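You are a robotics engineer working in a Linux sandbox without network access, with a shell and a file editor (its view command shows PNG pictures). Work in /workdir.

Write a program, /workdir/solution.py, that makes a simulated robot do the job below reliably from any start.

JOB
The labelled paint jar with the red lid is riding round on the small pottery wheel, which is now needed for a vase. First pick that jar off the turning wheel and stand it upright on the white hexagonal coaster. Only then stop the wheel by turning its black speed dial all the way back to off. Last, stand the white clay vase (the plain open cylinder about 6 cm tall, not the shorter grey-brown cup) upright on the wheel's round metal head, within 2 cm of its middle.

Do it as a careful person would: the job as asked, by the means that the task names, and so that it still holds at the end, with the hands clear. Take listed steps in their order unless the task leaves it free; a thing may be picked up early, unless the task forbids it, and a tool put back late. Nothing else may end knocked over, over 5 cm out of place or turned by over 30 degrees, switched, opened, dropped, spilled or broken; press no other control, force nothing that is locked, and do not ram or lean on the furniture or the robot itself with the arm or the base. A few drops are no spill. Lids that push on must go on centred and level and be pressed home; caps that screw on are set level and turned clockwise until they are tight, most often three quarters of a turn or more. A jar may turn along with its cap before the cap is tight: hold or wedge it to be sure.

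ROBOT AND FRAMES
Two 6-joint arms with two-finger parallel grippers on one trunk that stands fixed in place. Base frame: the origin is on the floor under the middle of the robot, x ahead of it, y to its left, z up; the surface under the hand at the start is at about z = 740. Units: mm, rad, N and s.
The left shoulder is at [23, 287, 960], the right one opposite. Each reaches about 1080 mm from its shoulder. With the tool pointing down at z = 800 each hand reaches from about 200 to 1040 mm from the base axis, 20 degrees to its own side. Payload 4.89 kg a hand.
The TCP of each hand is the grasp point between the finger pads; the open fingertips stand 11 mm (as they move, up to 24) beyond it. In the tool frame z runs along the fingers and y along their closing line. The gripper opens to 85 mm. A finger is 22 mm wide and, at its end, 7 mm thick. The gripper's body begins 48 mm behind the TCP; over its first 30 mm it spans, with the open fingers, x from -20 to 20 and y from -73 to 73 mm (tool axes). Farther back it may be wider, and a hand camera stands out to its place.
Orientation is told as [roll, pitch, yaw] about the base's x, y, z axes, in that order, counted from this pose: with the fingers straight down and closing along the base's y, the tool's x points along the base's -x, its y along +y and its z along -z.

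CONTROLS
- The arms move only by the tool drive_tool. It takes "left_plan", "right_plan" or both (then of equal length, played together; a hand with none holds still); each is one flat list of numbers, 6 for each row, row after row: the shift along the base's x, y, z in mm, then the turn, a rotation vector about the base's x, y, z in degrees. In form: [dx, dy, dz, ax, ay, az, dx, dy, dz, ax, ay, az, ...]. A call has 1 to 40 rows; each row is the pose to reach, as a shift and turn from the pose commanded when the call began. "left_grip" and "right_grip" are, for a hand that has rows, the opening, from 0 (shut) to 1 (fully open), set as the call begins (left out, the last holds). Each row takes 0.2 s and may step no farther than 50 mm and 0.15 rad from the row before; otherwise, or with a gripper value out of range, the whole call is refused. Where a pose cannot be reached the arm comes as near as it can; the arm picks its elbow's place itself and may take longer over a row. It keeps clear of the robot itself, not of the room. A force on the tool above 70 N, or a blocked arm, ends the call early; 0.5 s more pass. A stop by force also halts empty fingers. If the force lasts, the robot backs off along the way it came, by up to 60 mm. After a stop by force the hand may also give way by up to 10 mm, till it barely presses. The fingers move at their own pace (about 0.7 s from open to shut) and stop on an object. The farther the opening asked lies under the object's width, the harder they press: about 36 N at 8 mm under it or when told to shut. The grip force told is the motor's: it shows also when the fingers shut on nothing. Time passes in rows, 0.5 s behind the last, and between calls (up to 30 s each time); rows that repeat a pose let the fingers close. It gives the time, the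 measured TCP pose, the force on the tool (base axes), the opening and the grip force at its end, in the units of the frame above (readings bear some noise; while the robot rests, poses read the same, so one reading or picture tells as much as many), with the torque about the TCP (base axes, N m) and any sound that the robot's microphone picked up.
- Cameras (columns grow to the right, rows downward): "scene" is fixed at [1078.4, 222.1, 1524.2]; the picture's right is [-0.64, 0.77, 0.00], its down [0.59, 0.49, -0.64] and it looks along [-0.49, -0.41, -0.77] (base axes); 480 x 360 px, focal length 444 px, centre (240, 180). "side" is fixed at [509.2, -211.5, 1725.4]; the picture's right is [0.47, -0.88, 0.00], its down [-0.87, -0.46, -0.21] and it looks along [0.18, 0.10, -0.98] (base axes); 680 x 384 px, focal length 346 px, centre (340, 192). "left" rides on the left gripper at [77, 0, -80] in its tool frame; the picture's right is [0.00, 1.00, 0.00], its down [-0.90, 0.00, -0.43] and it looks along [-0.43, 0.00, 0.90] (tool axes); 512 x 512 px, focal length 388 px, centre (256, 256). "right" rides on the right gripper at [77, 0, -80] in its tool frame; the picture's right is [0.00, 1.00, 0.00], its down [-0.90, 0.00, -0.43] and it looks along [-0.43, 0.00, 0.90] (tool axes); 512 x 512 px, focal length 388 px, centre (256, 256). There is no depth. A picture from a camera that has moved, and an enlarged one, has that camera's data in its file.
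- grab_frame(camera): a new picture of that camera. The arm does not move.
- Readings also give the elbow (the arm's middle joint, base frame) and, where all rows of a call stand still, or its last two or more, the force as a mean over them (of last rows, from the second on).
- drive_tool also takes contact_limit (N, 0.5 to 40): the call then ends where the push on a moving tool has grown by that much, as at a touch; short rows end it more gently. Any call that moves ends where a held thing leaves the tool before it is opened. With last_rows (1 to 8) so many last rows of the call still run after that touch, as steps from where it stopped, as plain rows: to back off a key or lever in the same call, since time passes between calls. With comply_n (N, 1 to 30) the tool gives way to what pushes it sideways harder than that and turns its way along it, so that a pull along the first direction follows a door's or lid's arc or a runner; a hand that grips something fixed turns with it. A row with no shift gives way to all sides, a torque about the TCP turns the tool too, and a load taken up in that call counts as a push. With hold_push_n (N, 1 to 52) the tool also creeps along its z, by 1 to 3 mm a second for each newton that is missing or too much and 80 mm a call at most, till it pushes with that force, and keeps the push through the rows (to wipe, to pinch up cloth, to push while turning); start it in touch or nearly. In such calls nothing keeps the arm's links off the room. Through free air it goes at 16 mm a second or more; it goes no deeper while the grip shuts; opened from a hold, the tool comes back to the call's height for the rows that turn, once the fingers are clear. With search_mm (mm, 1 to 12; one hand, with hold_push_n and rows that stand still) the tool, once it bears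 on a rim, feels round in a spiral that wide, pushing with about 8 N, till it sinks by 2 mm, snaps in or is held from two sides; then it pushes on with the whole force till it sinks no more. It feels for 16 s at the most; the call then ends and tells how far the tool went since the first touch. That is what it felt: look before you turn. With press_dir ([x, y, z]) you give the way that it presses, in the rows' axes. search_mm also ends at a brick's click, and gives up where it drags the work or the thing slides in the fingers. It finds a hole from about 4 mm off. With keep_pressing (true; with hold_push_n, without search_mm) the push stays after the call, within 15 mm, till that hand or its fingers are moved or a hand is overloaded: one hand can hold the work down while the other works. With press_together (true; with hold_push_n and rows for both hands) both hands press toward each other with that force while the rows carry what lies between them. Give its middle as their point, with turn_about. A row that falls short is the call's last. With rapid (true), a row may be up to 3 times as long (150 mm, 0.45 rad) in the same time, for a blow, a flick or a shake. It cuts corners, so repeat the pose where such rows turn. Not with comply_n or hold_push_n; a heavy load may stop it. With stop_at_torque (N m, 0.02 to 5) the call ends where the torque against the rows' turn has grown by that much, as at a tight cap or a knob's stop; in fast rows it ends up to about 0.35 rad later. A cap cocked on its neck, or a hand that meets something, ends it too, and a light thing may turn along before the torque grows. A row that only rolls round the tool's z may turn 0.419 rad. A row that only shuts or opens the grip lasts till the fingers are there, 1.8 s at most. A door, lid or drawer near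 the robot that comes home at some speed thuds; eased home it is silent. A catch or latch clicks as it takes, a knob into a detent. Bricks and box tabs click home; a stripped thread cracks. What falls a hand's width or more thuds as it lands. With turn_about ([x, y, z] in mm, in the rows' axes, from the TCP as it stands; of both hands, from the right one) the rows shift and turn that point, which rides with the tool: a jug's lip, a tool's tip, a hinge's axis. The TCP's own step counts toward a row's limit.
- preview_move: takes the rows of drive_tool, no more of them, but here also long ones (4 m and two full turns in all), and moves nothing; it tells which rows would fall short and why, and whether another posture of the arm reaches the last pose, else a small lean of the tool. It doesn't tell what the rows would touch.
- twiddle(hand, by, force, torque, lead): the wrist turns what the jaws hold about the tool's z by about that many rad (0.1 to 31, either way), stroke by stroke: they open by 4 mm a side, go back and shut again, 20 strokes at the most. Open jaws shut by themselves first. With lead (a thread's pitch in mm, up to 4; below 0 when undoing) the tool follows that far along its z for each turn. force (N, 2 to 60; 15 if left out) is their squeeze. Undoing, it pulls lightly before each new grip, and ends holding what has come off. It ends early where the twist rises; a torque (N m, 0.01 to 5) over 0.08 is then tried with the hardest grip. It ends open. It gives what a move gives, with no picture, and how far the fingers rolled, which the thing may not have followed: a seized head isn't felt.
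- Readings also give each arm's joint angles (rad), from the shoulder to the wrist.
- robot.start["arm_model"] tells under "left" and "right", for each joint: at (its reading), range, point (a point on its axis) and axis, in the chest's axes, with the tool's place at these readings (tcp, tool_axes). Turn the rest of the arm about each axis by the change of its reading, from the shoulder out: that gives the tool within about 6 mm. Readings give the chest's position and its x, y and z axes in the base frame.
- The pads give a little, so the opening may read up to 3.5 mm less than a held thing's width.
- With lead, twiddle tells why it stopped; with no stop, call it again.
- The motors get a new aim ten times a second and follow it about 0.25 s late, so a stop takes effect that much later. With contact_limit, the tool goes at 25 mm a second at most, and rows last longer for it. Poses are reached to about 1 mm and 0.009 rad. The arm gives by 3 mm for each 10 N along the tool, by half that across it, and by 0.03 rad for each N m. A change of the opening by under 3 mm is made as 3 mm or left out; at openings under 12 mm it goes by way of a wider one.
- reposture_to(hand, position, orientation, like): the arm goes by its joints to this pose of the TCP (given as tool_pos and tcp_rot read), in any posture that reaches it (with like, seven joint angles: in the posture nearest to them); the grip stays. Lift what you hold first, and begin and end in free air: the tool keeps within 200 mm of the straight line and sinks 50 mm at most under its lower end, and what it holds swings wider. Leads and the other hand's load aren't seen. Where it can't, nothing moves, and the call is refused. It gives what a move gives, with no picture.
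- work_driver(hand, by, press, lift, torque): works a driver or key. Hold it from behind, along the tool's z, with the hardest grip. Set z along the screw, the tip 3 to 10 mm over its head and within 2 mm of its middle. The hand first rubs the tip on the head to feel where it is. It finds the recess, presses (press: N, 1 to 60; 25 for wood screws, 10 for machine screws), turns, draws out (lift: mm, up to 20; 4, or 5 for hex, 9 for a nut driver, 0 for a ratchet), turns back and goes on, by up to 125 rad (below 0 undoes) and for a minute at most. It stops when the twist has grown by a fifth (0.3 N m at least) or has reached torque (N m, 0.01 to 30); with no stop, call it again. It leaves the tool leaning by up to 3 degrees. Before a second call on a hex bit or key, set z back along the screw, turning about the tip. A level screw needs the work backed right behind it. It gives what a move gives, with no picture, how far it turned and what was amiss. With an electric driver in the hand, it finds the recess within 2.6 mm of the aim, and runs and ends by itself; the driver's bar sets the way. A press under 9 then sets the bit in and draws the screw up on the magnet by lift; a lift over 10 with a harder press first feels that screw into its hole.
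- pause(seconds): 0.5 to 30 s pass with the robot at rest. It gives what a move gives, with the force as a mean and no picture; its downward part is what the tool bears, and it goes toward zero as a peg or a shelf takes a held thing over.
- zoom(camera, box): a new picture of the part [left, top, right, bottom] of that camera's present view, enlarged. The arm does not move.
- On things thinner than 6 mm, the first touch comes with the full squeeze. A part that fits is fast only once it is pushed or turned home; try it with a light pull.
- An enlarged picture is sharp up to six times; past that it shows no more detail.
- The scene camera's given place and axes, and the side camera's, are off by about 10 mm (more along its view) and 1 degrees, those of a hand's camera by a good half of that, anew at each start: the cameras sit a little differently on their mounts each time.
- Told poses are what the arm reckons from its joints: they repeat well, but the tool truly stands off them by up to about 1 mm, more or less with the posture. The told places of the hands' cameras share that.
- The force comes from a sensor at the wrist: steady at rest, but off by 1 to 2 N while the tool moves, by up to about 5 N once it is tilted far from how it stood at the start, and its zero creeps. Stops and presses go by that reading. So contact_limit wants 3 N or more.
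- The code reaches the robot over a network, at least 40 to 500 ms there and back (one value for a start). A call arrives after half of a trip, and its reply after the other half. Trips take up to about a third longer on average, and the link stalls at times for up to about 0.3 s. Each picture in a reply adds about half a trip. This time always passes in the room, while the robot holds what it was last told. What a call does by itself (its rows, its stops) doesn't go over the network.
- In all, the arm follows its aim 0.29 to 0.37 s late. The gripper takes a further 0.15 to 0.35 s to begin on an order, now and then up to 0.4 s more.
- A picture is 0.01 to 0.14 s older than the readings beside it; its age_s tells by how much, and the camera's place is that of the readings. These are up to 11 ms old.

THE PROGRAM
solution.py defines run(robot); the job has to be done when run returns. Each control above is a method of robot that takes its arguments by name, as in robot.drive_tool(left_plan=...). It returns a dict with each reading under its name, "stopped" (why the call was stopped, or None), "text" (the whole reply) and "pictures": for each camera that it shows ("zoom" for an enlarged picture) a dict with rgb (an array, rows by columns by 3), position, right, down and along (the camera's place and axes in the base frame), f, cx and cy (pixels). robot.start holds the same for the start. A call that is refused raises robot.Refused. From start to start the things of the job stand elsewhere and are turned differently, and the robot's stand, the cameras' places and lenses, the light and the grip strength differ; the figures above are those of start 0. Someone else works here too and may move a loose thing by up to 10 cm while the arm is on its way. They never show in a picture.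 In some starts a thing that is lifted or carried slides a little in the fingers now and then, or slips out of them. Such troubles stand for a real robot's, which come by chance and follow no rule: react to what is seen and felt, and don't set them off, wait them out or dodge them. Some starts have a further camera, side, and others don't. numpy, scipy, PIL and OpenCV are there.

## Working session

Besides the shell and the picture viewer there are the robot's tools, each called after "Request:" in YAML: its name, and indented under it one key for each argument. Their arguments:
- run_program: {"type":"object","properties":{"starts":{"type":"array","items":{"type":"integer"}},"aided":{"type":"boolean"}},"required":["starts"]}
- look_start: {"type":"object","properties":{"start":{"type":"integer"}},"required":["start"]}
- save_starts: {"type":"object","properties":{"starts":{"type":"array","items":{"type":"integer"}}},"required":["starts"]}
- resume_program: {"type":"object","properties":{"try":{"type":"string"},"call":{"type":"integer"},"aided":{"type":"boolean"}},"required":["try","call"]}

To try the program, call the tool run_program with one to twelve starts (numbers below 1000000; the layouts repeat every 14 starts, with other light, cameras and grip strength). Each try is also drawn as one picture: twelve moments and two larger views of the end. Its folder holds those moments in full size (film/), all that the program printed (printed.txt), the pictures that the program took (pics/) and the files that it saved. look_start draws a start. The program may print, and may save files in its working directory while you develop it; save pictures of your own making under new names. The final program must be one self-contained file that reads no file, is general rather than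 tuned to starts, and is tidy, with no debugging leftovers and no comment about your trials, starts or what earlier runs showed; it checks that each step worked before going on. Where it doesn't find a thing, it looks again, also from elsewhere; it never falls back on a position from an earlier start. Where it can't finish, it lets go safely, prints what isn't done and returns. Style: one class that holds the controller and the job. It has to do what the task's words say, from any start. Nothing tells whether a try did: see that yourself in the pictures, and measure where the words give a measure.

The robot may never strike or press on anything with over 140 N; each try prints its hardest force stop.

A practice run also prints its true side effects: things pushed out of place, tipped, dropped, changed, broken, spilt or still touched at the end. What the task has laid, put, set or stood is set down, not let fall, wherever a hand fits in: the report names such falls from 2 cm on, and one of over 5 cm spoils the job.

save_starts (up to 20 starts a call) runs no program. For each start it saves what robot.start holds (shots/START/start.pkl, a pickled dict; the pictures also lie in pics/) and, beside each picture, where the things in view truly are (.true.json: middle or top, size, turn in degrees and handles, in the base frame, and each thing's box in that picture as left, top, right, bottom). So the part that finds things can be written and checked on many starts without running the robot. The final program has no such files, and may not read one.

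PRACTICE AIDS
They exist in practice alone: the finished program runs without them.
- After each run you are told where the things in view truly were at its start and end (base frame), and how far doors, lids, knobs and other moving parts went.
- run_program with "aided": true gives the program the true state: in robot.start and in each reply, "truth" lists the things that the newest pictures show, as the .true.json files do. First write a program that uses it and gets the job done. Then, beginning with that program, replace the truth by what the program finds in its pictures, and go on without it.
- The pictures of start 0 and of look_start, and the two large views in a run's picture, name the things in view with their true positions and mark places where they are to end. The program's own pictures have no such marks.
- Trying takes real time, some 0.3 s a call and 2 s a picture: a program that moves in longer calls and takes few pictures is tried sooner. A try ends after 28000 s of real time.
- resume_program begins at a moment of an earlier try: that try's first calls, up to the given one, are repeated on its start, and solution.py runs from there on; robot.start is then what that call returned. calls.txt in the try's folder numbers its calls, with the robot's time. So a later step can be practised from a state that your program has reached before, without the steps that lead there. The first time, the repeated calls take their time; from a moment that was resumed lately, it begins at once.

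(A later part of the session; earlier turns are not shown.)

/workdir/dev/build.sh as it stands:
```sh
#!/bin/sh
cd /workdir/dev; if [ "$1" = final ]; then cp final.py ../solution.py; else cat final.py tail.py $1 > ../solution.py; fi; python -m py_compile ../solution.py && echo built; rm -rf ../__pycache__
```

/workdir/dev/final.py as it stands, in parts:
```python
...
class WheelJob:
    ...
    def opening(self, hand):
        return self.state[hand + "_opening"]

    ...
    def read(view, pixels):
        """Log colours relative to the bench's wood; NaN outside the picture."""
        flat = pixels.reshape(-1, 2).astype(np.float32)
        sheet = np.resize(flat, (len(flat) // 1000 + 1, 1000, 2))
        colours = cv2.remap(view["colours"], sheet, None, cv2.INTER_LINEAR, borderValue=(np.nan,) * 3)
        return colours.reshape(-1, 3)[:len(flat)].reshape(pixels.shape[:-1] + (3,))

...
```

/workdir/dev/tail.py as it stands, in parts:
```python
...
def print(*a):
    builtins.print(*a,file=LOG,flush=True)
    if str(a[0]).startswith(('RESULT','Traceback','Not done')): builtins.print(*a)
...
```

```bash
cd /workdir; sed -n 680,1000p dev/final.py; cat dev/tail.py
```

```text
        spots = [spot for spot in self.levelled(name, self.places["wheel"] + offsets)
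                 if min(apart(spot, place) for place in self.places.values()) > 110]
        costs = [cost_of(spot) for spot in spots]
        for cost, spot in sorted(zip(costs, spots), key=lambda choice: choice[0]):
            view = self.look_at(spot, SURVEY_HEIGHT) if np.isfinite(cost) else None
            if view:
                red, green, blue = self.sample(view, grid(at_height(spot, BENCH), 50, 4.0), 0)[:, 0].T
                wooden = (np.abs(blue - red) < 0.15) & (np.abs(green - np.median(green)) < 0.35)
                if wooden.mean() > 0.97 and np.median(green) > -0.5:
                    return spot
        raise RuntimeError(f"no hand can bring the {name} to its place")

    # ---- Picking up and setting down ----

    def grip_pose(self, hand, name, place, tilt, twists=range(-95, 96, 5)):
        """The cost of the best pose with this tilt that holds a thing whose top is at the place, and that pose."""
        azimuths = self.outward(hand, place) + np.array(twists)
        poses = combinations(*(place - GRIP_DEPTH[name] * UP)[:, None], azimuths, [tilt])
        stages = [poses, shifted(poses, up=30), shifted(poses, back=HOVER["back"]), shifted(poses, **HOVER)]
        cost = self.strain(hand, stages, FULL_OPENING, but=name)
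        return cost.min(), poses[cost.argmin()]

    def plan(self, name, source, target):
        """The cost, the hand and its poses to take a thing that stands at the source and stand it at the target."""
        choices = []
        for hand in HANDS:
            for tilt in np.arange(LEAST_TILT[name], 56, 2.5):
                taking, start = self.grip_pose(hand, name, source, tilt)
                setting, end = self.grip_pose(hand, name, target, tilt)
                choices.append((taking + setting, hand, start, end))
        return cheapest(choices)

    def fallen_grips(self, hand, name, middle, axis):
        """The poses that take a fallen thing by its sides or by its ends, each with its cost and the width it grips."""
        outward, girth = self.outward(hand, middle), 2 * RADIUS[name]
        if axis[2]:
            poses = combinations(*middle[:, None], outward + np.arange(-90, 91, 15), [40, 50])
            ways = [(shifted(poses, back=OFF_AXIS), girth, 0)]
        else:
            # A thing that lies higher than the bench lies among others, and has most likely rolled against one.
            crowded = 1500 * (middle[2] > BENCH + RADIUS[name] + 4)
            grips = [(HEIGHT[name] / 2 - GRIP_DEPTH[name], 0, girth, crowded), (20, 0, girth, crowded + 50),
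                     (0, 90, HEIGHT[name], 0)]
            ways = [(combinations(*(middle + along * axis + OFF_AXIS * UP)[:, None],
                                  outward + wrap(bearing(axis) - outward + np.array([turn, turn + 180])),
                                  np.arange(-65, 56, 10)), width, extra) for along, turn, width, extra in grips]
        for poses, width, extra in ways:
            costs = extra + self.strain(hand, [poses, shifted(poses, up=70)], width + PLAY, but=name, least_gap=-12)
            yield from ((cost, hand, pose, width) for cost, pose in zip(costs, poses) if cost < np.inf)

    def plan_raising(self, name, axis, grips, target):
        """The best of the grips to stand a fallen thing at the target, or else to lay it there crosswise."""
        laid = target + (GRIP_DEPTH[name] + RADIUS[name] + OFF_AXIS - HEIGHT[name]) * UP
        choices = [(np.inf,)]
        for cost, hand, start, width in grips:
            ahead = round(heading(start[3]) @ axis)
            if ahead and abs(start[4] + 90 * ahead) < 70:
                setting, end = self.grip_pose(hand, name, target, start[4] + 90 * ahead)
            else:
                twists = (-80, 80) if ahead or axis[2] else (-10, 10)
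                setting, end = self.grip_pose(hand, name, laid, start[4] + 90 * axis[2], twists)
                cost += 1000
            choices.append((cost + setting, hand, start, end, width))
        return cheapest(choices)

    def holds(self):
        return 40 < self.opening(self.hand) < 70

    def circles(self, name):
        return name == "jar" and self.places[name][2] > TOP["wheel"] + HEIGHT[name] / 2

    def let_go(self):
        """Open the fingers and draw the hand back and up."""
        self.set_opening(self.hand, FULL_OPENING)
        self.held = None
        pose = self.pose(self.hand)
        self.move(self.hand, [shifted(pose, back=10, up=40), shifted(pose, **HOVER)], step=20)

    def grasp(self, name, way, width, play=PLAY, step=5.0):
        """Bring the fingers round a thing along the way, with this step on its last leg; grip it and lift it."""
        hand = self.hand
        self.failed_grips.append(way[-1])
        if (self.move(hand, way[:-1], step=5, opening=width + play, contact_limit=8)
                or self.move(hand, way[-1:], step=step, contact_limit=8)):
            self.move(hand, [shifted(self.pose(hand), up=2)])
        if np.linalg.norm((self.pose(hand) - way[-1])[:3]) < 15:
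            self.set_opening(hand, 0)
        pose, opening = self.pose(hand), self.opening(hand)
        if self.holds() and opening < width + 4:
            self.held, self.failed_grips = name, []
            self.move(hand, [shifted(pose, up=30)], step=10)
            if self.opening(hand) > opening - 1.4:
                return True
            if self.holds():
                self.put_back(name, pose)
        self.let_go()
        return False

    def put_back(self, name, pose):
        """Lower a thing that has slid in the fingers; on the turning wheel, onto the middle, where it stays put."""
        if self.circles(name):
            self.seat(self.take_view(self.hand))
            shift = np.r_[(self.places["wheel"] - self.places[name])[:2], 0, 0, 0]
            self.move(self.hand, [self.pose(self.hand) + shift], step=3)
            pose = pose + shift
        self.lower(pose)

    def last_look(self, name, pose):
        """How far a standing thing or the wheel is seen to be from its noted place; None if it is not there."""
        view, expected = self.take_view(self.hand), self.places[name]
        rises = np.arange(-6, 22, 1.5) if name in HEIGHT else [0]
        offsets = combinations(np.arange(-9, 10, 3), rises) @ np.array([heading(pose[3] + 90), UP])
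        if name == "jar":  # Seen at so low an angle the lid's top may glare, so the jar's side is matched.
            middle = expected - HEIGHT[name] / 2 * UP
            score, seen, _ = self.search_body([view], name, middle + offsets, [UP], 2.4)
            return seen - middle if score > SURE["jar body"] else None
        score, seen = self.search(view, name, expected + offsets)[0]
        return seen - expected if score > LIKELY else None

    def pick(self, name, hand, pose):
        """Check that a standing thing, or the wheel that it circles on, is still in its place, and grasp it."""
        circling = self.circles(name)
        self.use(hand)
        if not self.travel(hand, shifted(pose, **HOVER), opening=FULL_OPENING):
            return False
        error = self.last_look("wheel" if circling else name, pose)
        if error is None:
            return False
        pose[:3] += error / 2
        if not circling:
            return self.grasp(name, [shifted(pose, up=40), pose], 2 * RADIUS[name])
        # The fingers creep in from outside the jar's circle, so that each round nudges it toward the wheel's middle.
        # The wheel turns anticlockwise: the jar glances off the right finger, but would run head-on into the left one.
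        pose[:3] += SIDESTEP * heading(pose[3] + 90)
        outside = shifted(pose, back=apart(self.places[name], self.places["wheel"]) + 45)
        way = [shifted(outside, up=50), outside, shifted(pose, back=3)]
        return self.grasp(name, way, 2 * RADIUS[name], play=FULL_OPENING, step=0.3)

    def seat(self, view):
        """Measure where the held jar's top is; gives how far that lies ahead of the TCP and above it."""
        pose = self.pose(self.hand)
        axes = np.array([heading(pose[3]), UP])
        offsets = combinations(np.arange(-30, 31, 1.0), GRIP_DEPTH["jar"] + np.arange(-42, 9, 0.5))
        tops = pose[:3] + offsets @ axes
        scores = self.score_held_jar(view, tops) + self.score_body(view, "jar", tops, UP, 0.8) / 2
        offset = offsets[scores > scores.max() - 0.02].mean(0)
        self.places["jar"] = pose[:3] + offset @ axes
        return offset

    def check_coaster(self, view):
        """Whether the view shows the coaster round the jar's foot, or beside it, in which case its place is noted."""
        view, point = self.without(view, "jar"), self.places["coaster"]
        return self.spot(view, "coaster", point, 120) or self.search(view, "coaster", point[None])[0][0] > LIKELY

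    def aim_jar(self, pose):
        """Correct the pose over the coaster for where that now lies and for how the jar sits in the fingers."""
        view = self.take_view(self.hand)
        ahead, above = self.seat(view)
        self.check_coaster(view)
        cost, aim = self.grip_pose(self.hand, "jar", self.places["coaster"] + HEIGHT["jar"] * UP, pose[4])
        return shifted(aim if np.isfinite(cost) else pose, back=ahead, up=GRIP_DEPTH["jar"] - above)

    def carry(self, pose):
        """Bring the held thing over the pose, unless it is close by; gives whether it is still held."""
        for _ in range(3):
            near = np.linalg.norm(pose - self.pose(self.hand)) < 80
            if near or not self.holds() or self.travel(self.hand, shifted(pose, up=50)):
                return self.holds()
        raise RuntimeError(f"the {self.held} could not be carried to its place")

    def lower(self, pose):
        self.move(self.hand, [pose], step=1.6, contact_limit=4)

    def set_down(self, name, pose):
        """Carry the held thing to the pose, lower it until it touches and let go."""
        if self.carry(pose) and name == "jar" and apart(pose[:3], self.places["coaster"]) < 1:
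            pose = self.aim_jar(pose)
        if self.carry(pose):
            if not self.move(self.hand, [shifted(pose, up=25), shifted(pose, up=12)], step=5, contact_limit=6):
                self.lower(shifted(pose, up=-45))
        self.places[name] = self.levelled(name, self.pose(self.hand)[:3])
        self.let_go()

    def stand_up(self, name, middle, axis):
        """Bring a thing that has fallen over to a bare piece of bench and, if the grip allows, stand it up there."""
        grips = [grip for hand in HANDS for grip in self.fallen_grips(hand, name, middle, axis)]
        target = self.free_spot(name, lambda spot: self.plan_raising(name, axis, grips, spot)[0])
        _, hand, start, end, width = self.plan_raising(name, axis, grips, target)
        self.use(hand)
        if self.travel(hand, shifted(start, up=70)) and self.grasp(name, [shifted(start, up=45), start], width):
            self.set_down(name, end)

    def bring(self, name, target):
        """Move a standing thing to the target, or part of the way if no single grip reaches both places."""
        source = self.places["wheel"] + HEIGHT[name] * UP if self.circles(name) else self.places[name]
        cost, hand, start, end = self.plan(name, source, target)
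        if np.isinf(cost):
            stop = self.free_spot(name, lambda via: self.plan(name, source, via)[0] + self.plan(name, via, target)[0])
            _, hand, start, end = self.plan(name, source, stop)
        if self.pick(name, hand, start):
            self.set_down(name, end)

    def is_on(self, view, name, support):
        point = self.places[support]
        if name == "jar" and apart(self.places[name], point) < 60 and not self.check_coaster(view):
            for azimuth in self.outward(self.hand, point) + np.array([80, -80, 0]):
                view = self.look_at(point, SURVEY_HEIGHT, azimuth=azimuth)
                if view and self.check_coaster(view):
                    break
        return apart(self.places[name], self.places[support]) < TOLERANCE[name]

    def transfer(self, name, support):
        """Work on a thing until a picture shows it upright on the middle of its support."""
        for _ in range(TRIES):
            view, fallen = self.locate(name)
            if fallen:
                self.stand_up(name, *fallen)
            elif self.is_on(view, name, support):
                return
            else:
                self.bring(name, self.places[support] + HEIGHT[name] * UP)
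        raise RuntimeError(f"the {name} is not on the middle of the {support}")

    # ---- The dial ----

    def dial_poses(self, azimuths, tilts):
        """Poses with the fingertips astride the dial's bar, leaning away from the wheel's pan."""
        poses = combinations(*self.places["dial"][:, None], azimuths, tilts)
        axes = tool_axes(poses)
        poses[:, :3] += (3.5 - 11 * axes[:, 2, :1]) * UP - self.fingertip(8) * axes[..., 2]
        return shifted(poses, back=5)

    def turn_dial(self, turn):
        off = bearing(self.places["wheel"] - self.places["dial"]) + DIAL_OFF
        tilts = np.arange(25, 56, 2.5)
        stages = [self.dial_poses([azimuth], tilts) for azimuth in np.linspace(off - turn, off, 5)]
        stages.append(shifted(stages[0], back=30, up=40))
        costs = np.array([self.strain(hand, stages, 12, but="dial") for hand in HANDS])
        if np.isinf(costs.min()):
            raise RuntimeError("no hand can turn the dial")
        side, choice = np.unravel_index(costs.argmin(), costs.shape)
        hand = HANDS[side]
        self.use(hand)
        if self.travel(hand, stages[-1][choice], opening=24):
            if not self.move(hand, [stages[0][choice]], step=4, contact_limit=6):
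                self.set_opening(hand, 0)
                azimuths = np.r_[np.arange(off - turn, off - 10, 4), np.arange(off - min(turn, 8), off + 3, 1.5)]
                self.follow(hand, self.dial_poses(azimuths, [tilts[choice]]), stop_at_torque=0.3)
                self.set_opening(hand, 15)
            self.move(hand, [shifted(self.pose(hand), back=35, up=35)], step=10)

    def stop_wheel(self):
        for _ in range(TRIES):
            turn = self.read_dial()
            if turn < 4:
                return
            self.turn_dial(turn)
        raise RuntimeError("the dial is not at off")

    # ---- The job ----

    def move_jar(self):
        for name in ("vase", "coaster", "wheel"):
            self.find(name)
        self.read_dial()
        self.find("wheel")
        self.places["jar"] = self.places["wheel"] + HEIGHT["jar"] * UP
        self.transfer("jar", "coaster")

    def run(self):
        steps = [("standing the jar on the coaster", self.move_jar),
                 ("stopping the wheel", self.stop_wheel),
                 ("standing the vase on the wheel", lambda: self.transfer("vase", "wheel")),
                 ("the last check of the jar", lambda: self.transfer("jar", "coaster"))]
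        try:
            while steps:
                steps[0][1]()
                steps.pop(0)
        except Exception as reason:
            print(f"Not done: {', '.join(text for text, _ in steps)} ({reason}).")
        if self.held:
            pose = self.pose(self.hand)
            self.lower(shifted(pose, up=BENCH - pose[2]))
            self.let_go()
        self.park(self.hand or "left")


def run(robot):
    WheelJob(robot).run()

# ================= dev wrapper =================
import pickle, time, traceback, builtins
LOG=open('log.txt','w')
def print(*a):
    builtins.print(*a,file=LOG,flush=True)
    if str(a[0]).startswith(('RESULT','Traceback','Not done')): builtins.print(*a)
np.set_printoptions(suppress=True, precision=1, linewidth=200)
NAMES={'jar':'red paint jar','vase':'dry clay vase','coaster':'hexagonal clay coaster','dial':'wheel speed dial','wheel':'top of the wheel head'}
class Spy:
    def __init__(s,robot):
        s._r=robot; s.start=robot.start; s.Refused=robot.Refused; s.truth={}; s.n=0; s.note(robot.start)
    def note(s,o):
        for t in o.get('truth') or []:
            old=s.truth.get(t['name']); s.truth[t['name']]=t
            if old and t['name'] not in ('wheel head','red paint jar lid','paper towel','art brush') and ('centre' in t or 'top' in t):
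                a,b=(np.array(x.get('centre') or x.get('top')) for x in (old,t))
                W=s.truth.get('top of the wheel head')
                if t['name']=='red paint jar' and W and abs(b[2]-872)<2 and t.get('tilt',0)<2:
                    ra,rb=(apart(x,np.array(W['top'])) for x in (a,b))
                    if abs(ra-rb)>1.5 or rb<13: print(f'      TRUTH orbit {rb:.1f}')
                elif np.linalg.norm(a-b)>3 or abs(old.get('tilt',0)-t.get('tilt',0))>2 or abs(old.get('now',0)-t.get('now',0))>0.5:
                    print('      TRUTH',t['name'],b,'tilt',t.get('tilt'),'now',t.get('now'))
    def __getattr__(s,k):
        def call(**kw):
            o=getattr(s._r,k)(**kw); s.n+=1
            if k=='drive_tool':
                h='left' if 'left_plan' in kw else 'right'
                ex={a:round(b,2) for a,b in kw.items() if not a.endswith('plan')}
                R=Rotation.from_euler('xyz',o[h+'_tcp_rot']).as_matrix()@FINGERS_DOWN; az=wrap(bearing(R[:,1])-90); tl=np.degrees(np.arctan2(R[:,2]@heading(az),-R[2,2]))
                print(f"  #{s.n} t={o['time_s']:.1f} {h[0]} rows={len(kw[h+'_plan'])//6} {ex} ->",np.r_[o[h+'_tool_pos'],az,tl],'F',np.array(o[h+'_ft_force']),'T',[round(x,2) for x in o[h+'_torque']],'open',o[h+'_opening'],o[h+'_grip_force'],(o['stopped'] or '').split(';')[0],' '.join(l for l in o['text'].split('\n') if 'sound' in l.lower() or 'heard' in l.lower()))
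            else: print(f'  #{s.n}',k,kw)
            s.note(o); return o
        return call
class Dev(WheelJob):
    saved=[]
    def true(self,name):
        t=self.robot.truth.get(NAMES[name]); return None if t is None else np.array(t.get('centre') or t.get('top'))
    def __init__(self,robot):
        self.saved=[]; super().__init__(robot)
    def make_view(self,camera,picture):
        v=super().make_view(camera,picture); v['id']=len(self.saved)
        self.saved.append(dict(camera=camera,jpg=cv2.imencode('.png',picture['rgb'])[1],wood=self.wood[camera],searches=[],n=self.robot.n,held=getattr(self,'held',None),pose=self.pose(camera) if camera in HANDS else None,truth=dict(self.robot.truth),**{k:v[k] for k in('f','centre','place','axes')}))
        return v
    def search(self,view,name,cells,count=1):
        m=super().search(view,name,cells,max(count,2)); t=self.true(name)
        self.saved[view['id']]['searches'].append((name,cells.mean(0),np.ptp(cells[:,0])/2,m,t))
        print('    search',name,'z',round(m[0][1][2]) if m[0][1] is not None else 0,[(round(float(a),2),None if b is None else b[:2].round(1).tolist()) for a,b in m],'err',None if t is None or m[0][1] is None else (m[0][1]-t)[:2])
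        return m[:count]
    def search_body(self,views,name,*a):
        m=super().search_body(views,name,*a); t=self.true(name); print('    body',name,[v['id'] for v in views],round(float(m[0]),2),m[1],round(bearing(m[2])),m[2][2],'err',None if t is None else m[1]-t); return m
    def seat(self,view):
        r=super().seat(view); t=self.true(self.held); p=self.pose(self.hand)
        print('    seat',r,'err',None if t is None else np.array([heading(p[3]),UP])@(self.places[self.held]-t-[0,0,33.4 if self.held=='jar' else 31.5])); return r
    def pointer_angle(self,view,dial):
        a,c=super().pointer_angle(view,dial); print(f"    pointer to turn {wrap(bearing(self.places['wheel']-dial)+60-a):.1f} clarity {c:.2f}"); return a,c
    def calibrate(self,hand,picture):
        q=self.mounts[hand][2]; super().calibrate(hand,picture)
        if q!=self.mounts[hand][2]: print('    mount',hand,self.mounts[hand][0]-LENS_PLACE,round(self.mounts[hand][2],2))
def traced(name):
    def f(self,*a,**k):
        print(name,*[x for x in a if not isinstance(x,dict) and not callable(x)]); r=getattr(WheelJob,name)(self,*a,**k)
        if r is not None and not isinstance(r,dict): print('  =',name,r)
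        return r
    setattr(Dev,name,f)
for _n in ['find','read_dial','turn_dial','let_go','pick','set_down','stop_wheel','park','free_spot','transfer','stand_up','find_fallen','aim_jar']:
    if hasattr(WheelJob,_n): traced(_n)
def run(robot):
    j=Dev(Spy(robot))
    try: j.run()
    except RuntimeError as e: print('Not done',e)
    except Exception: print(traceback.format_exc())
    pickle.dump(j.saved,open('views.pkl','wb'))
```

```bash
cd /workdir; ls; grep -h "left the tool" */0*/log.txt 0*/log.txt 2>/dev/null | sed 's/.*open/open/' | sort | uniq -c | sort -k3 -n | head -80
```

```text
dev
pics
runs
shots
solution.py
start0
      1 open 0.0 1.7 stopped in row 8 (left hand): the held thing left the tool 
      1 open 0.0 12.8 stopped in row 4 (left hand): the held thing left the tool 
      1 open 0.0 13.3 stopped in row 5 (right hand): the held thing left the tool 
      1 open 0.0 13.8 stopped in row 6 (left hand): the held thing left the tool heard: thud
      1 open 0.0 16.5 stopped in row 6 (left hand): the held thing left the tool heard: thud
      1 open 0.0 17.3 stopped in row 5 (left hand): the held thing left the tool 
      1 open 0.0 17.7 stopped in row 6 (left hand): the held thing left the tool heard: thud
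      1 open 0.0 18.1 stopped in row 9 (right hand): the held thing left the tool 
      1 open 0.0 18.2 stopped in row 7 (right hand): the held thing left the tool heard: thud
      1 open 0.0 19.8 stopped in row 11 (right hand): the held thing left the tool heard: thud
      1 open 0.0 24.5 stopped in row 8 (left hand): the held thing left the tool heard: thud
      1 open 0.0 25.2 stopped in row 1 (right hand): the held thing left the tool 
      1 open 0.0 26.8 stopped in row 4 (left hand): the held thing left the tool 
      1 open 0.0 9.4 stopped in row 7 (right hand): the held thing left the tool heard: thud
      1 open 1.3 14.0 stopped in row 6 (right hand): the held thing left the tool 
      1 open 1.3 2.1 stopped in row 5 (left hand): the held thing left the tool 
      1 open 3.2 2.2 stopped in row 6 (left hand): the held thing left the tool 
      1 open 5.9 2.4 stopped in row 5 (left hand): the held thing left the tool 
      1 open 14.0 5.7 stopped in row 5 (left hand): the held thing left the tool 
      1 open 19.9 2.5 stopped in row 6 (left hand): the held thing left the tool 
      1 open 20.0 2.2 stopped in row 8 (left hand): the held thing left the tool 
      1 open 25.9 1.9 stopped in row 6 (right hand): the held thing left the tool 
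      1 open 31.2 2.0 stopped in row 5 (left hand): the held thing left the tool 
      1 open 31.2 2.1 stopped in row 5 (left hand): the held thing left the tool 
      1 open 35.6 0.2 stopped in row 5 (left hand): the held thing left the tool 
      1 open 38.1 1.9 stopped in row 7 (left hand): the held thing left the tool 
      1 open 42.0 0.9 stopped in row 5 (right hand): the held thing left the tool heard: thud
      1 open 42.2 0.2 stopped in row 5 (left hand): the held thing left the tool 
      1 open 46.0 4.0 stopped in row 5 (left hand): the held thing left the tool 
      1 RESULT 105.6 [671.0, 78.0, 892.6] 42.0 0.9 stopped in row 5 (right hand): the held thing left the tool; the commanded pose is now the measured one [642.0, 113.0, 774.0]
```

```bash
cd /workdir; cat runs/0[234]*/log.txt 2>/dev/null | grep -E "^  #" | grep " open " | sed 's/.* open //' | awk '$1>40 && $1<70 {b=int($2/2)*2; c[b]++} END {for (k in c) print k, c[k]}' | sort -n; echo; grep -hE "_grip': 0.0" runs/0[234]*/log.txt | sed 's/.* open //' | awk '$1>40 && $1<70 {b=int($2/2)*2; c[b]++} END {for (k in c) print k, c[k]}' | sort -n; ls runs | tail -5
```

```text
0 170
4 1
14 2
16 2
18 19
20 316
22 182
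24 105
26 156
28 334
30 71
32 390
34 63
36 54
38 118
40 197
42 235
44 13

14 1
18 1
20 77
22 46
24 29
26 36
28 104
30 16
32 106
34 20
36 12
38 34
40 45
42 65
44 4
045_start76
045_start78
045_start79
045_start81
045_start82
```

```bash
cd /workdir/dev; cp final.py final_v8.py; python - <<'E'
s=open('final.py').read()
a='        return 40 < self.opening(self.hand) < 70\n'
b='        return 40 < self.opening(self.hand) < 70 and self.state[self.hand + "_grip_force"] > 8\n'
assert s.count(a)==1
open('final.py','w').write(s.replace(a,b))
E
awk 'length>120{print FILENAME": "FNR": "length}' final.py; grep -h "open [4-6][0-9]\.[0-9] 1[0-9]\.[0-9]" ../runs/0[34]*/log.txt | head -8; cd ..; sh dev/build.sh; python - <<'E'
import ast,re
s=open('/workdir/dev/final.py').read()
t=ast.parse(s)
names=[n.name for n in ast.walk(t) if isinstance(n,ast.FunctionDef)]
for n in t.body:
    if isinstance(n,ast.Assign):
        for x in ast.walk(n.targets[0]):
            if isinstance(x,ast.Name): names.append(x.id)
for n in names:
    if len(re.findall(r'\b'+n+r'\b',s))<2: print('unused?',n)
E
```

```text
  #178 t=463.1 r rows=12 {'contact_limit': 6} -> [976.3 -85.9 894.8  11.9  22.5] F [0.2 0.5 1.5] T [-0.09, 0.15, 0.01] open 45.6 19.8  
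  #32 t=102.5 r rows=5 {} -> [972.7 -87.  906.4  12.5  39.9] F [-0.4  0.4 -0.7] T [-0.1, -0.03, -0.04] open 52.9 19.8  
  #33 t=107.1 r rows=19 {} -> [720.9 257.  831.1  37.1  40.1] F [-0.7 -0.4  0. ] T [-0.05, 0.0, 0.0] open 52.9 19.9  
  #66 t=179.9 l rows=3 {'left_grip': 0.0} -> [899.5 405.4 781.5   8.2  45.1] F [ 0.2 -0.6 -1.3] T [0.1, -0.04, -0.06] open 46.0 19.5  
  #68 t=186.6 l rows=20 {} -> [975.7 -85.3 933.  -26.6  44.9] F [ 0.3  0.9 -1.6] T [-0.09, 0.04, -0.15] open 46.0 19.7  
  #69 t=189.8 l rows=12 {'contact_limit': 6} -> [976.  -85.1 895.7 -26.6  44.9] F [-0.1  0.4 -1.6] T [-0.06, -0.01, -0.08] open 46.0 19.5  
  #275 t=634.0 l rows=3 {'left_grip': 0.0} -> [697.8 578.5 876.8  25.8  39.8] F [0.1 1.4 2.4] T [-0.31, 0.21, -0.16] open 62.7 14.2  
  #276 t=635.7 l rows=5 {} -> [714.4 603.2 876.9  25.8  39.8] F [-0.5  0.9  2.8] T [-0.22, 0.19, -0.11] open 62.7 15.1  
built
unused? __init__
unused? score_jar
unused? score_coaster
unused? score_vase
unused? score_wheel
unused? score_dial
```

Request:
run_program:
  starts: [83,84,85,86,87,88,89]
  aided: true

```text
start 83: the program ran to its end; ended at 291 s after 99 calls; force stops 0; side effects: none; picture: runs/046_start83/film.png
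truly, at the start (base frame, mm): red paint jar middle [1062.0, -83.0, 872.0], turned 6.0 degrees; hexagonal clay coaster middle [796.0, 164.0, 743.0], turned -31.0 degrees; wheel speed dial middle [972.0, -10.0, 794.0], turned to 60.0 degrees (shut 0.0, open 120.0); dry clay vase middle [970.0, 272.0, 771.0], turned 11.0 degrees; top of the wheel head top [1047.0, -85.0, 842.0], turned 16.0 degrees; lump of soft clay middle [569.0, -378.0, 766.0]; round clay coaster middle [654.0, -265.0, 743.0], turned -135.0 degrees; canvas board middle [583.0, -399.0, 746.0], turned -135.0 degrees; clay roller middle [626.0, -442.0, 765.0], turned -135.0 degrees; unpainted clay star middle [794.0, -264.0, 752.0], turned -135.0 degrees; water bowl middle [785.0, -452.0, 768.0], turned -135.0 degrees; damp clay bowl middle [843.0, -206.0, 762.0], turned -135.0 degrees; ware board middle [813.0, -170.0, 744.0], turned -135.0 degrees; wooden modelling spatula middle [706.0, -517.0, 742.0], turned -45.0 degrees; damp clay tile middle [833.0, -90.0, 752.0], turned -135.0 degrees; water jug middle [926.0, -368.0, 812.0], turned 115.0 degrees
truly, at the end (base frame, mm): red paint jar middle [794.0, 163.0, 777.0], turned -33.0 degrees; hexagonal clay coaster middle [796.0, 164.0, 743.0], turned -31.0 degrees; wheel speed dial middle [972.0, -10.0, 794.0], turned to 0.0 degrees (shut 0.0, open 120.0); dry clay vase middle [1046.0, -84.0, 873.0], turned -10.0 degrees; top of the wheel head top [1047.0, -85.0, 842.0], turned -31.0 degrees; lump of soft clay middle [569.0, -378.0, 766.0]; clay roller middle [626.0, -442.0, 765.0], turned -135.0 degrees; sanding sponge middle [329.0, -651.0, 753.0]; canvas board middle [583.0, -399.0, 746.0], turned -135.0 degrees; emery cloth middle [453.0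, -665.0, 743.0], its own corners [[437.0, -611.0, 755.0], [355.0, -631.0, 744.0], [527.0, -757.0, 745.0], [536.0, -700.0, 740.0]], 100% lying open; pink sponge middle [555.0, -647.0, 756.0]; care card middle [640.0, -583.0, 740.0], its own corners [[570.0, -560.0, 740.0], [653.0, -656.0, 740.0], [710.0, -606.0, 740.0], [627.0, -510.0, 740.0]], 100% lying open; clay chiminea middle [318.0, -764.0, 792.0], turned -151.0 degrees
truly, parts that move: wheel speed dial turns from 0 (shut) to 120 (open) degrees: 60 at the start, -0 to 60 on the way, 0 at the end; kitchen scale tare button slides from 0 (shut) to 2 (open) mm: -0 at the start, -0 to -0 on the way, -0 at the end; wheel head turns from 0 (shut) to 180 (open) degrees: 9820.7 at the start, 9820.7 to 55544.4 on the way, 55544.4 at the end; water sprayer trigger turns from 0 (shut) to 20 (open) degrees: -0 at the start, -0 to -0 on the way, -0 at the end; power knob turns from 0 (shut) to 70 (open) degrees: 0 at the start, 0 to 0 on the way, 0 at the end; heat dial turns from 0 (shut) to 120 (open) degrees: 0 at the start, 0 to 0 on the way, 0 at the end

start 84: the program ran to its end; ended at 211 s after 79 calls; force stops 0; side effects: none; picture: runs/046_start84/film.png
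truly, at the start (base frame, mm): red paint jar middle [987.0, -144.0, 872.0], turned 46.0 degrees; hexagonal clay coaster middle [541.0, -193.0, 743.0], turned -72.0 degrees; wheel speed dial middle [902.0, -81.0, 794.0], turned to 60.0 degrees (shut 0.0, open 120.0); dry clay vase middle [713.0, -84.0, 771.0], turned -99.0 degrees; top of the wheel head top [976.0, -155.0, 842.0], turned 56.0 degrees; clay roller middle [555.0, -513.0, 765.0], turned -135.0 degrees; lump of soft clay middle [498.0, -449.0, 766.0]; round clay coaster middle [584.0, -336.0, 743.0], turned -135.0 degrees; canvas board middle [513.0, -470.0, 746.0], turned -135.0 degrees; water bowl middle [714.0, -523.0, 768.0], turned -135.0 degrees; unpainted clay star middle [723.0, -335.0, 752.0], turned -135.0 degrees; wooden modelling spatula middle [635.0, -588.0, 742.0], turned -45.0 degrees; water jug middle [856.0, -438.0, 812.0], turned 115.0 degrees; damp clay bowl middle [772.0, -277.0, 762.0], turned -135.0 degrees; art brush middle [775.0, -695.0, 866.0], turned -117.0 degrees; art brush middle [805.0, -677.0, 864.0], turned -40.0 degrees
truly, at the end (base frame, mm): red paint jar middle [538.0, -194.0, 777.0], turned -114.0 degrees; hexagonal clay coaster middle [541.0, -193.0, 743.0], turned -72.0 degrees; wheel speed dial middle [902.0, -81.0, 794.0], turned to 0.0 degrees (shut 0.0, open 120.0); dry clay vase middle [980.0, -155.0, 873.0], turned -111.0 degrees; top of the wheel head top [976.0, -155.0, 842.0], turned 12.0 degrees; lump of soft clay middle [498.0, -449.0, 766.0]; clay roller middle [555.0, -513.0, 765.0], turned -135.0 degrees; canvas board middle [513.0, -470.0, 746.0], turned -135.0 degrees; round clay coaster middle [584.0, -336.0, 743.0], turned -135.0 degrees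; pink sponge middle [485.0, -718.0, 756.0]; care card middle [569.0, -654.0, 740.0], its own corners [[499.0, -631.0, 740.0], [582.0, -727.0, 740.0], [640.0, -677.0, 740.0], [556.0, -581.0, 740.0]], 100% lying open; red paint jar lid middle [538.0, -194.0, 804.0], turned -114.0 degrees; wooden modelling spatula middle [635.0, -588.0, 742.0], turned -45.0 degrees; emery cloth middle [383.0, -736.0, 743.0], its own corners [[366.0, -682.0, 755.0], [284.0, -702.0, 744.0], [456.0, -828.0, 745.0], [466.0, -771.0, 740.0]], 100% lying open; water bowl middle [714.0, -523.0, 768.0], turned -135.0 degrees; sanding sponge middle [258.0, -721.0, 753.0]
truly, parts that move: wheel speed dial turns from 0 (shut) to 120 (open) degrees: 60 at the start, -0 to 60.8 on the way, 0 at the end; wheel head turns from 0 (shut) to 180 (open) degrees: 6404.3 at the start, 6404.3 to 54147.5 on the way, 54147.5 at the end; water sprayer trigger turns from 0 (shut) to 20 (open) degrees: -0 at the start, -0 to -0 on the way, -0 at the end; kitchen scale tare button slides from 0 (shut) to 2 (open) mm: -0 at the start, -0 to -0 on the way, -0 at the end

start 85: the program ran to its end; ended at 224 s after 79 calls; force stops 0; side effects: none; picture: runs/046_start85/film.png
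truly, at the start (base frame, mm): red paint jar middle [997.0, -43.0, 872.0], turned 157.0 degrees; hexagonal clay coaster middle [503.0, -34.0, 743.0], turned 120.0 degrees; wheel speed dial middle [937.0, 25.0, 794.0], turned to 60.0 degrees (shut 0.0, open 120.0); dry clay vase middle [970.0, 308.0, 771.0], turned 97.0 degrees; top of the wheel head top [1011.0, -49.0, 842.0], turned 167.0 degrees; unpainted clay star middle [758.0, -229.0, 752.0], turned -135.0 degrees; round clay coaster middle [619.0, -230.0, 743.0], turned -135.0 degrees; water bowl middle [750.0, -417.0, 768.0], turned -135.0 degrees; clay roller middle [591.0, -406.0, 765.0], turned -135.0 degrees; water jug middle [891.0, -332.0, 812.0], turned 115.0 degrees; lump of soft clay middle [533.0, -343.0, 766.0]; water sprayer trigger middle [979.0, -250.0, 920.0], turned to -0.0 degrees (shut 0.0, open 20.0); damp clay bowl middle [808.0, -171.0, 762.0], turned -135.0 degrees; canvas board middle [548.0, -364.0, 746.0], turned -135.0 degrees; ware board middle [778.0, -134.0, 744.0], turned -135.0 degrees; wooden modelling spatula middle [670.0, -482.0, 742.0], turned -45.0 degrees
truly, at the end (base frame, mm): red paint jar middle [501.0, -36.0, 777.0], turned -55.0 degrees; hexagonal clay coaster middle [503.0, -34.0, 743.0], turned 120.0 degrees; wheel speed dial middle [937.0, 25.0, 794.0], turned to 0.0 degrees (shut 0.0, open 120.0); dry clay vase middle [1011.0, -50.0, 873.0], turned 73.0 degrees; top of the wheel head top [1011.0, -49.0, 842.0], turned -103.0 degrees; lump of soft clay middle [533.0, -343.0, 766.0]; pink sponge middle [520.0, -612.0, 756.0]; clay roller middle [591.0, -406.0, 765.0], turned -135.0 degrees; emery cloth middle [418.0, -630.0, 743.0], its own corners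 [[402.0, -576.0, 755.0], [319.0, -596.0, 744.0], [492.0, -722.0, 745.0], [501.0, -665.0, 740.0]], 100% lying open; canvas board middle [548.0, -364.0, 746.0], turned -135.0 degrees; sanding sponge middle [294.0, -615.0, 753.0]; care card middle [605.0, -548.0, 740.0], its own corners [[534.0, -525.0, 740.0], [618.0, -621.0, 740.0], [675.0, -571.0, 740.0], [592.0, -475.0, 740.0]], 100% lying open; rubber stamp middle [601.0, -679.0, 777.0], turned -125.0 degrees; clay chiminea middle [283.0, -728.0, 792.0], turned -151.0 degrees; wooden modelling spatula middle [670.0, -482.0, 742.0], turned -45.0 degrees
truly, parts that move: wheel speed dial turns from 0 (shut) to 120 (open) degrees: 60 at the start, -0 to 60 on the way, 0 at the end; water sprayer trigger turns from 0 (shut) to 20 (open) degrees: -0 at the start, -0 to -0 on the way, -0 at the end; kitchen scale tare button slides from 0 (shut) to 2 (open) mm: -0 at the start, -0 to -0 on the way, -0 at the end; wheel head turns from 0 (shut) to 180 (open) degrees: 13237.1 at the start, 13237.1 to 59432.3 on the way, 59432.3 at the end; heat dial turns from 0 (shut) to 120 (open) degrees: 0 at the start, 0 to 0 on the way, 0 at the end; power knob turns from 0 (shut) to 70 (open) degrees: 0 at the start, 0 to 0 on the way, 0 at the end

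start 86: the program ran to its end; ended at 194 s after 77 calls; force stops 0; side effects: none; picture: runs/046_start86/film.png
truly, at the start (base frame, mm): red paint jar middle [686.0, 572.0, 872.0], turned -150.0 degrees; hexagonal clay coaster middle [324.0, 312.0, 743.0], turned -161.0 degrees; wheel speed dial middle [595.0, 580.0, 794.0], turned to 60.0 degrees (shut 0.0, open 120.0); dry clay vase middle [489.0, 608.0, 771.0], turned -36.0 degrees; top of the wheel head top [700.0, 580.0, 842.0], turned -140.0 degrees; lump of soft clay middle [570.0, 34.0, 766.0]; red paint jar lid middle [686.0, 572.0, 899.0], turned -150.0 degrees; clay roller middle [655.0, 30.0, 765.0], turned -90.0 degrees; canvas board middle [595.0, 30.0, 746.0], turned -90.0 degrees; kitchen scale tare button middle [534.0, 735.0, 759.0], slid to -0.0 (shut 0.0, open 2.0); round clay coaster middle [550.0, 175.0, 743.0], turned -90.0 degrees; wheel head middle [700.0, 580.0, 838.0], turned to 2829.5 degrees (shut 0.0, open 180.0); mini pottery wheel middle [671.0, 580.0, 787.0], turned -90.0 degrees; damp clay tile middle [553.0, 425.0, 752.0], turned -90.0 degrees; water bowl middle [775.0, 135.0, 768.0], turned -90.0 degrees; wooden modelling spatula middle [765.0, 33.0, 742.0], turned 0.0 degrees
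truly, at the end (base frame, mm): red paint jar middle [324.0, 311.0, 777.0], turned -70.0 degrees; hexagonal clay coaster middle [324.0, 312.0, 743.0], turned -161.0 degrees; wheel speed dial middle [595.0, 580.0, 794.0], turned to 0.0 degrees (shut 0.0, open 120.0); dry clay vase middle [702.0, 581.0, 873.0], turned -41.0 degrees; top of the wheel head top [700.0, 580.0, 842.0], turned 0.0 degrees; red paint jar lid middle [324.0, 311.0, 804.0], turned -70.0 degrees; damp clay tile middle [553.0, 425.0, 752.0], turned -90.0 degrees; wheel head middle [700.0, 580.0, 838.0], turned to 51570.2 degrees (shut 0.0, open 180.0); damp clay cup middle [640.0, 435.0, 774.0], turned -90.0 degrees; clay pinch bowl middle [617.0, -488.0, 751.0], turned -90.0 degrees; clay stopper middle [611.0, -527.0, 748.0], turned -90.0 degrees; clay chiminea middle [665.0, -415.0, 792.0], turned -106.0 degrees; ware board middle [595.0, 355.0, 744.0], turned -90.0 degrees; sanding sponge middle [593.0, -328.0, 753.0]; mini pottery wheel middle [671.0, 580.0, 787.0], turned -90.0 degrees; tall clay pot middle [672.0, -510.0, 761.0], turned -90.0 degrees
truly, parts that move: wheel speed dial turns from 0 (shut) to 120 (open) degrees: 60 at the start, -0 to 60 on the way, 0 at the end; kitchen scale tare button slides from 0 (shut) to 2 (open) mm: -0 at the start, -0 to -0 on the way, -0 at the end; wheel head turns from 0 (shut) to 180 (open) degrees: 2829.5 at the start, 2829.5 to 51570.3 on the way, 51570.2 at the end; water sprayer trigger turns from 0 (shut) to 20 (open) degrees: -0 at the start, -0 to -0 on the way, -0 at the end; heat dial turns from 0 (shut) to 120 (open) degrees: 0 at the start, 0 to 0 on the way, 0 at the end; top drawer slides from 0 (shut) to 304 (open) mm: 0 at the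 start, 0 to 0 on the way, 0 at the end

start 87: the program ran to its end; ended at 191 s after 77 calls; force stops 0; side effects: none; picture: runs/046_start87/film.png
truly, at the start (base frame, mm): red paint jar middle [979.0, 1.0, 872.0], turned 78.0 degrees; hexagonal clay coaster middle [792.0, 136.0, 743.0], turned 89.0 degrees; wheel speed dial middle [902.0, 60.0, 794.0], turned to 60.0 degrees (shut 0.0, open 120.0); dry clay vase middle [910.0, 416.0, 771.0], turned -16.0 degrees; top of the wheel head top [976.0, -14.0, 842.0], turned 88.0 degrees; round clay coaster middle [583.0, -195.0, 743.0], turned -135.0 degrees; lump of soft clay middle [498.0, -308.0, 766.0]; unpainted clay star middle [723.0, -193.0, 752.0], turned -135.0 degrees; canvas board middle [513.0, -329.0, 746.0], turned -135.0 degrees; ware board middle [742.0, -99.0, 744.0], turned -135.0 degrees; damp clay bowl middle [772.0, -135.0, 762.0], turned -135.0 degrees; clay roller middle [555.0, -371.0, 765.0], turned -135.0 degrees; damp clay tile middle [762.0, -20.0, 752.0], turned -135.0 degrees; damp clay cup middle [831.0, -74.0, 774.0], turned -135.0 degrees; water sprayer trigger middle [944.0, -215.0, 920.0], turned to -0.0 degrees (shut 0.0, open 20.0)
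truly, at the end (base frame, mm): red paint jar middle [789.0, 136.0, 777.0], turned -164.0 degrees; hexagonal clay coaster middle [792.0, 136.0, 743.0], turned 89.0 degrees; wheel speed dial middle [902.0, 60.0, 794.0], turned to 0.0 degrees (shut 0.0, open 120.0); dry clay vase middle [973.0, -12.0, 873.0], turned -36.0 degrees; top of the wheel head top [976.0, -14.0, 842.0], turned -16.0 degrees; pink sponge middle [484.0, -576.0, 756.0]; emery cloth middle [383.0, -594.0, 743.0], its own corners [[366.0, -541.0, 755.0], [284.0, -561.0, 744.0], [456.0, -686.0, 745.0], [466.0, -629.0, 740.0]], 100% lying open; clay roller middle [555.0, -371.0, 765.0], turned -135.0 degrees; lump of soft clay middle [498.0, -308.0, 766.0]; care card middle [569.0, -513.0, 740.0], its own corners [[499.0, -490.0, 740.0], [582.0, -585.0, 740.0], [640.0, -536.0, 740.0], [556.0, -440.0, 740.0]], 100% lying open; canvas board middle [513.0, -329.0, 746.0], turned -135.0 degrees; sanding sponge middle [258.0, -580.0, 753.0]; rubber stamp middle [566.0, -643.0, 777.0], turned -125.0 degrees; wooden modelling spatula middle [635.0, -447.0, 742.0], turned -45.0 degrees; clay chiminea middle [248.0, -693.0, 792.0], turned -151.0 degrees; art brush middle [775.0, -554.0, 866.0], turned -117.0 degrees
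truly, parts that move: wheel speed dial turns from 0 (shut) to 120 (open) degrees: 60 at the start, -0 to 60 on the way, 0 at the end; water sprayer trigger turns from 0 (shut) to 20 (open) degrees: -0 at the start, -0 to -0 on the way, -0 at the end; wheel head turns from 0 (shut) to 180 (open) degrees: 10238.3 at the start, 10238.3 to 49438.8 on the way, 49438.8 at the end; kitchen scale tare button slides from 0 (shut) to 2 (open) mm: -0 at the start, -0 to -0 on the way, -0 at the end; top drawer slides from 0 (shut) to 304 (open) mm: 0 at the start, 0 to 0 on the way, 0 at the end

start 88: the program ran to its end; ended at 688 s after 277 calls; force stops 7, the hardest at 101 N; side effects: red paint tipped; picture: runs/046_start88/film.png
truly, at the start (base frame, mm): red paint jar middle [989.0, -94.0, 872.0], turned -33.0 degrees; hexagonal clay coaster middle [761.0, 221.0, 743.0], turned -162.0 degrees; wheel speed dial middle [902.0, -11.0, 794.0], turned to 60.0 degrees (shut 0.0, open 120.0); dry clay vase middle [703.0, 82.0, 771.0], turned -149.0 degrees; top of the wheel head top [976.0, -85.0, 842.0], turned -23.0 degrees; lump of soft clay middle [498.0, -379.0, 766.0]; round clay coaster middle [583.0, -266.0, 743.0], turned -135.0 degrees; canvas board middle [513.0, -400.0, 746.0], turned -135.0 degrees; clay roller middle [555.0, -442.0, 765.0], turned -135.0 degrees; unpainted clay star middle [723.0, -264.0, 752.0], turned -135.0 degrees; ware board middle [742.0, -170.0, 744.0], turned -135.0 degrees; damp clay bowl middle [772.0, -206.0, 762.0], turned -135.0 degrees; water bowl middle [714.0, -453.0, 768.0], turned -135.0 degrees; damp clay tile middle [762.0, -90.0, 752.0], turned -135.0 degrees
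truly, at the end (base frame, mm): red paint jar middle [1056.0, -280.0, 767.0], turned -171.0 degrees; hexagonal clay coaster middle [761.0, 221.0, 743.0], turned -162.0 degrees; wheel speed dial middle [902.0, -11.0, 794.0], turned to 60.0 degrees (shut 0.0, open 120.0); dry clay vase middle [703.0, 82.0, 771.0], turned -149.0 degrees; top of the wheel head top [976.0, -85.0, 842.0], turned 34.0 degrees; lump of soft clay middle [498.0, -379.0, 766.0]; clay roller middle [555.0, -442.0, 765.0], turned -135.0 degrees; canvas board middle [513.0, -400.0, 746.0], turned -135.0 degrees; pink sponge middle [484.0, -647.0, 756.0]; care card middle [569.0, -583.0, 740.0], its own corners [[499.0, -560.0, 740.0], [582.0, -656.0, 740.0], [640.0, -606.0, 740.0], [556.0, -511.0, 740.0]], 100% lying open; emery cloth middle [383.0, -665.0, 743.0], its own corners [[366.0, -612.0, 755.0], [284.0, -631.0, 744.0], [456.0, -757.0, 745.0], [465.0, -700.0, 740.0]], 100% lying open; wooden modelling spatula middle [635.0, -518.0, 742.0], turned -45.0 degrees; sanding sponge middle [258.0, -651.0, 753.0]; rubber stamp middle [566.0, -714.0, 777.0], turned -125.0 degrees; art brush middle [775.0, -624.0, 866.0], turned -117.0 degrees; round clay coaster middle [583.0, -266.0, 743.0], turned -135.0 degrees
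truly, parts that move: wheel speed dial turns from 0 (shut) to 120 (open) degrees: 60 at the start, 60 to 60 on the way, 60 at the end; wheel head turns from 0 (shut) to 180 (open) degrees: 5842.7 at the start, 5842.7 to 248090 on the way, 248090 at the end; kitchen scale tare button slides from 0 (shut) to 2 (open) mm: -0 at the start, -0 to -0 on the way, -0 at the end; water sprayer trigger turns from 0 (shut) to 20 (open) degrees: -0 at the start, -0 to -0 on the way, -0 at the end; heat dial turns from 0 (shut) to 120 (open) degrees: 0 at the start, 0 to 0 on the way, 0 at the end; power knob turns from 0 (shut) to 70 (open) degrees: 0 at the start, 0 to 0 on the way, 0 at the end
Not done: standing the jar on the coaster, stopping the wheel, standing the vase on the wheel, the last check of the jar (the jar is not on the middle of the coaster).

start 89: the program ran to its end; ended at 191 s after 77 calls; force stops 0; side effects: none; picture: runs/046_start89/film.png
truly, at the start (base frame, mm): red paint jar middle [739.0, 591.0, 872.0], turned 134.0 degrees; hexagonal clay coaster middle [370.0, 382.0, 743.0], turned 152.0 degrees; wheel speed dial middle [645.0, 580.0, 794.0], turned to 60.0 degrees (shut 0.0, open 120.0); dry clay vase middle [319.0, 619.0, 771.0], turned -59.0 degrees; top of the wheel head top [750.0, 580.0, 842.0], turned 144.0 degrees; lump of soft clay middle [620.0, 34.0, 766.0]; damp clay tile middle [603.0, 425.0, 752.0], turned -90.0 degrees; kitchen scale tare button middle [584.0, 735.0, 759.0], slid to -0.0 (shut 0.0, open 2.0); red paint jar lid middle [739.0, 591.0, 899.0], turned 134.0 degrees; canvas board middle [645.0, 30.0, 746.0], turned -90.0 degrees; round clay coaster middle [600.0, 175.0, 743.0],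 turned -90.0 degrees; clay roller middle [705.0, 30.0, 765.0], turned -90.0 degrees; damp clay cup middle [690.0, 435.0, 774.0], turned -90.0 degrees; wheel head middle [750.0, 580.0, 838.0], turned to 2753.9 degrees (shut 0.0, open 180.0); mini pottery wheel middle [721.0, 580.0, 787.0], turned -90.0 degrees; ware board middle [645.0, 355.0, 744.0], turned -90.0 degrees
truly, at the end (base frame, mm): red paint jar middle [370.0, 381.0, 777.0], turned 121.0 degrees; hexagonal clay coaster middle [370.0, 382.0, 743.0], turned 152.0 degrees; wheel speed dial middle [645.0, 580.0, 794.0], turned to 0.0 degrees (shut 0.0, open 120.0); dry clay vase middle [750.0, 580.0, 873.0], turned -122.0 degrees; top of the wheel head top [750.0, 580.0, 842.0], turned -65.0 degrees; red paint jar lid middle [370.0, 381.0, 804.0], turned 121.0 degrees; damp clay tile middle [603.0, 425.0, 752.0], turned -90.0 degrees; damp clay cup middle [690.0, 435.0, 774.0], turned -90.0 degrees; clay pinch bowl middle [667.0, -488.0, 751.0], turned -90.0 degrees; clay stopper middle [661.0, -527.0, 748.0], turned -90.0 degrees; wheel head middle [750.0, 580.0, 838.0], turned to 50065.4 degrees (shut 0.0, open 180.0); ware board middle [645.0, 355.0, 744.0], turned -90.0 degrees; sanding sponge middle [643.0, -328.0, 753.0]; clay chiminea middle [715.0, -415.0, 792.0], turned -106.0 degrees; clay ball middle [673.0, -615.0, 749.0], turned -90.0 degrees; damp clay bowl middle [692.0, 350.0, 762.0], turned -90.0 degrees
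truly, parts that move: wheel speed dial turns from 0 (shut) to 120 (open) degrees: 60 at the start, 0 to 60.4 on the way, 0 at the end; kitchen scale tare button slides from 0 (shut) to 2 (open) mm: -0 at the start, -0 to -0 on the way, -0 at the end; wheel head turns from 0 (shut) to 180 (open) degrees: 2753.9 at the start, 2753.9 to 50065.4 on the way, 50065.4 at the end; water sprayer trigger turns from 0 (shut) to 20 (open) degrees: -0 at the start, -0 to -0 on the way, -0 at the end; heat dial turns from 0 (shut) to 120 (open) degrees: 0 at the start, 0 to 0 on the way, 0 at the end
```

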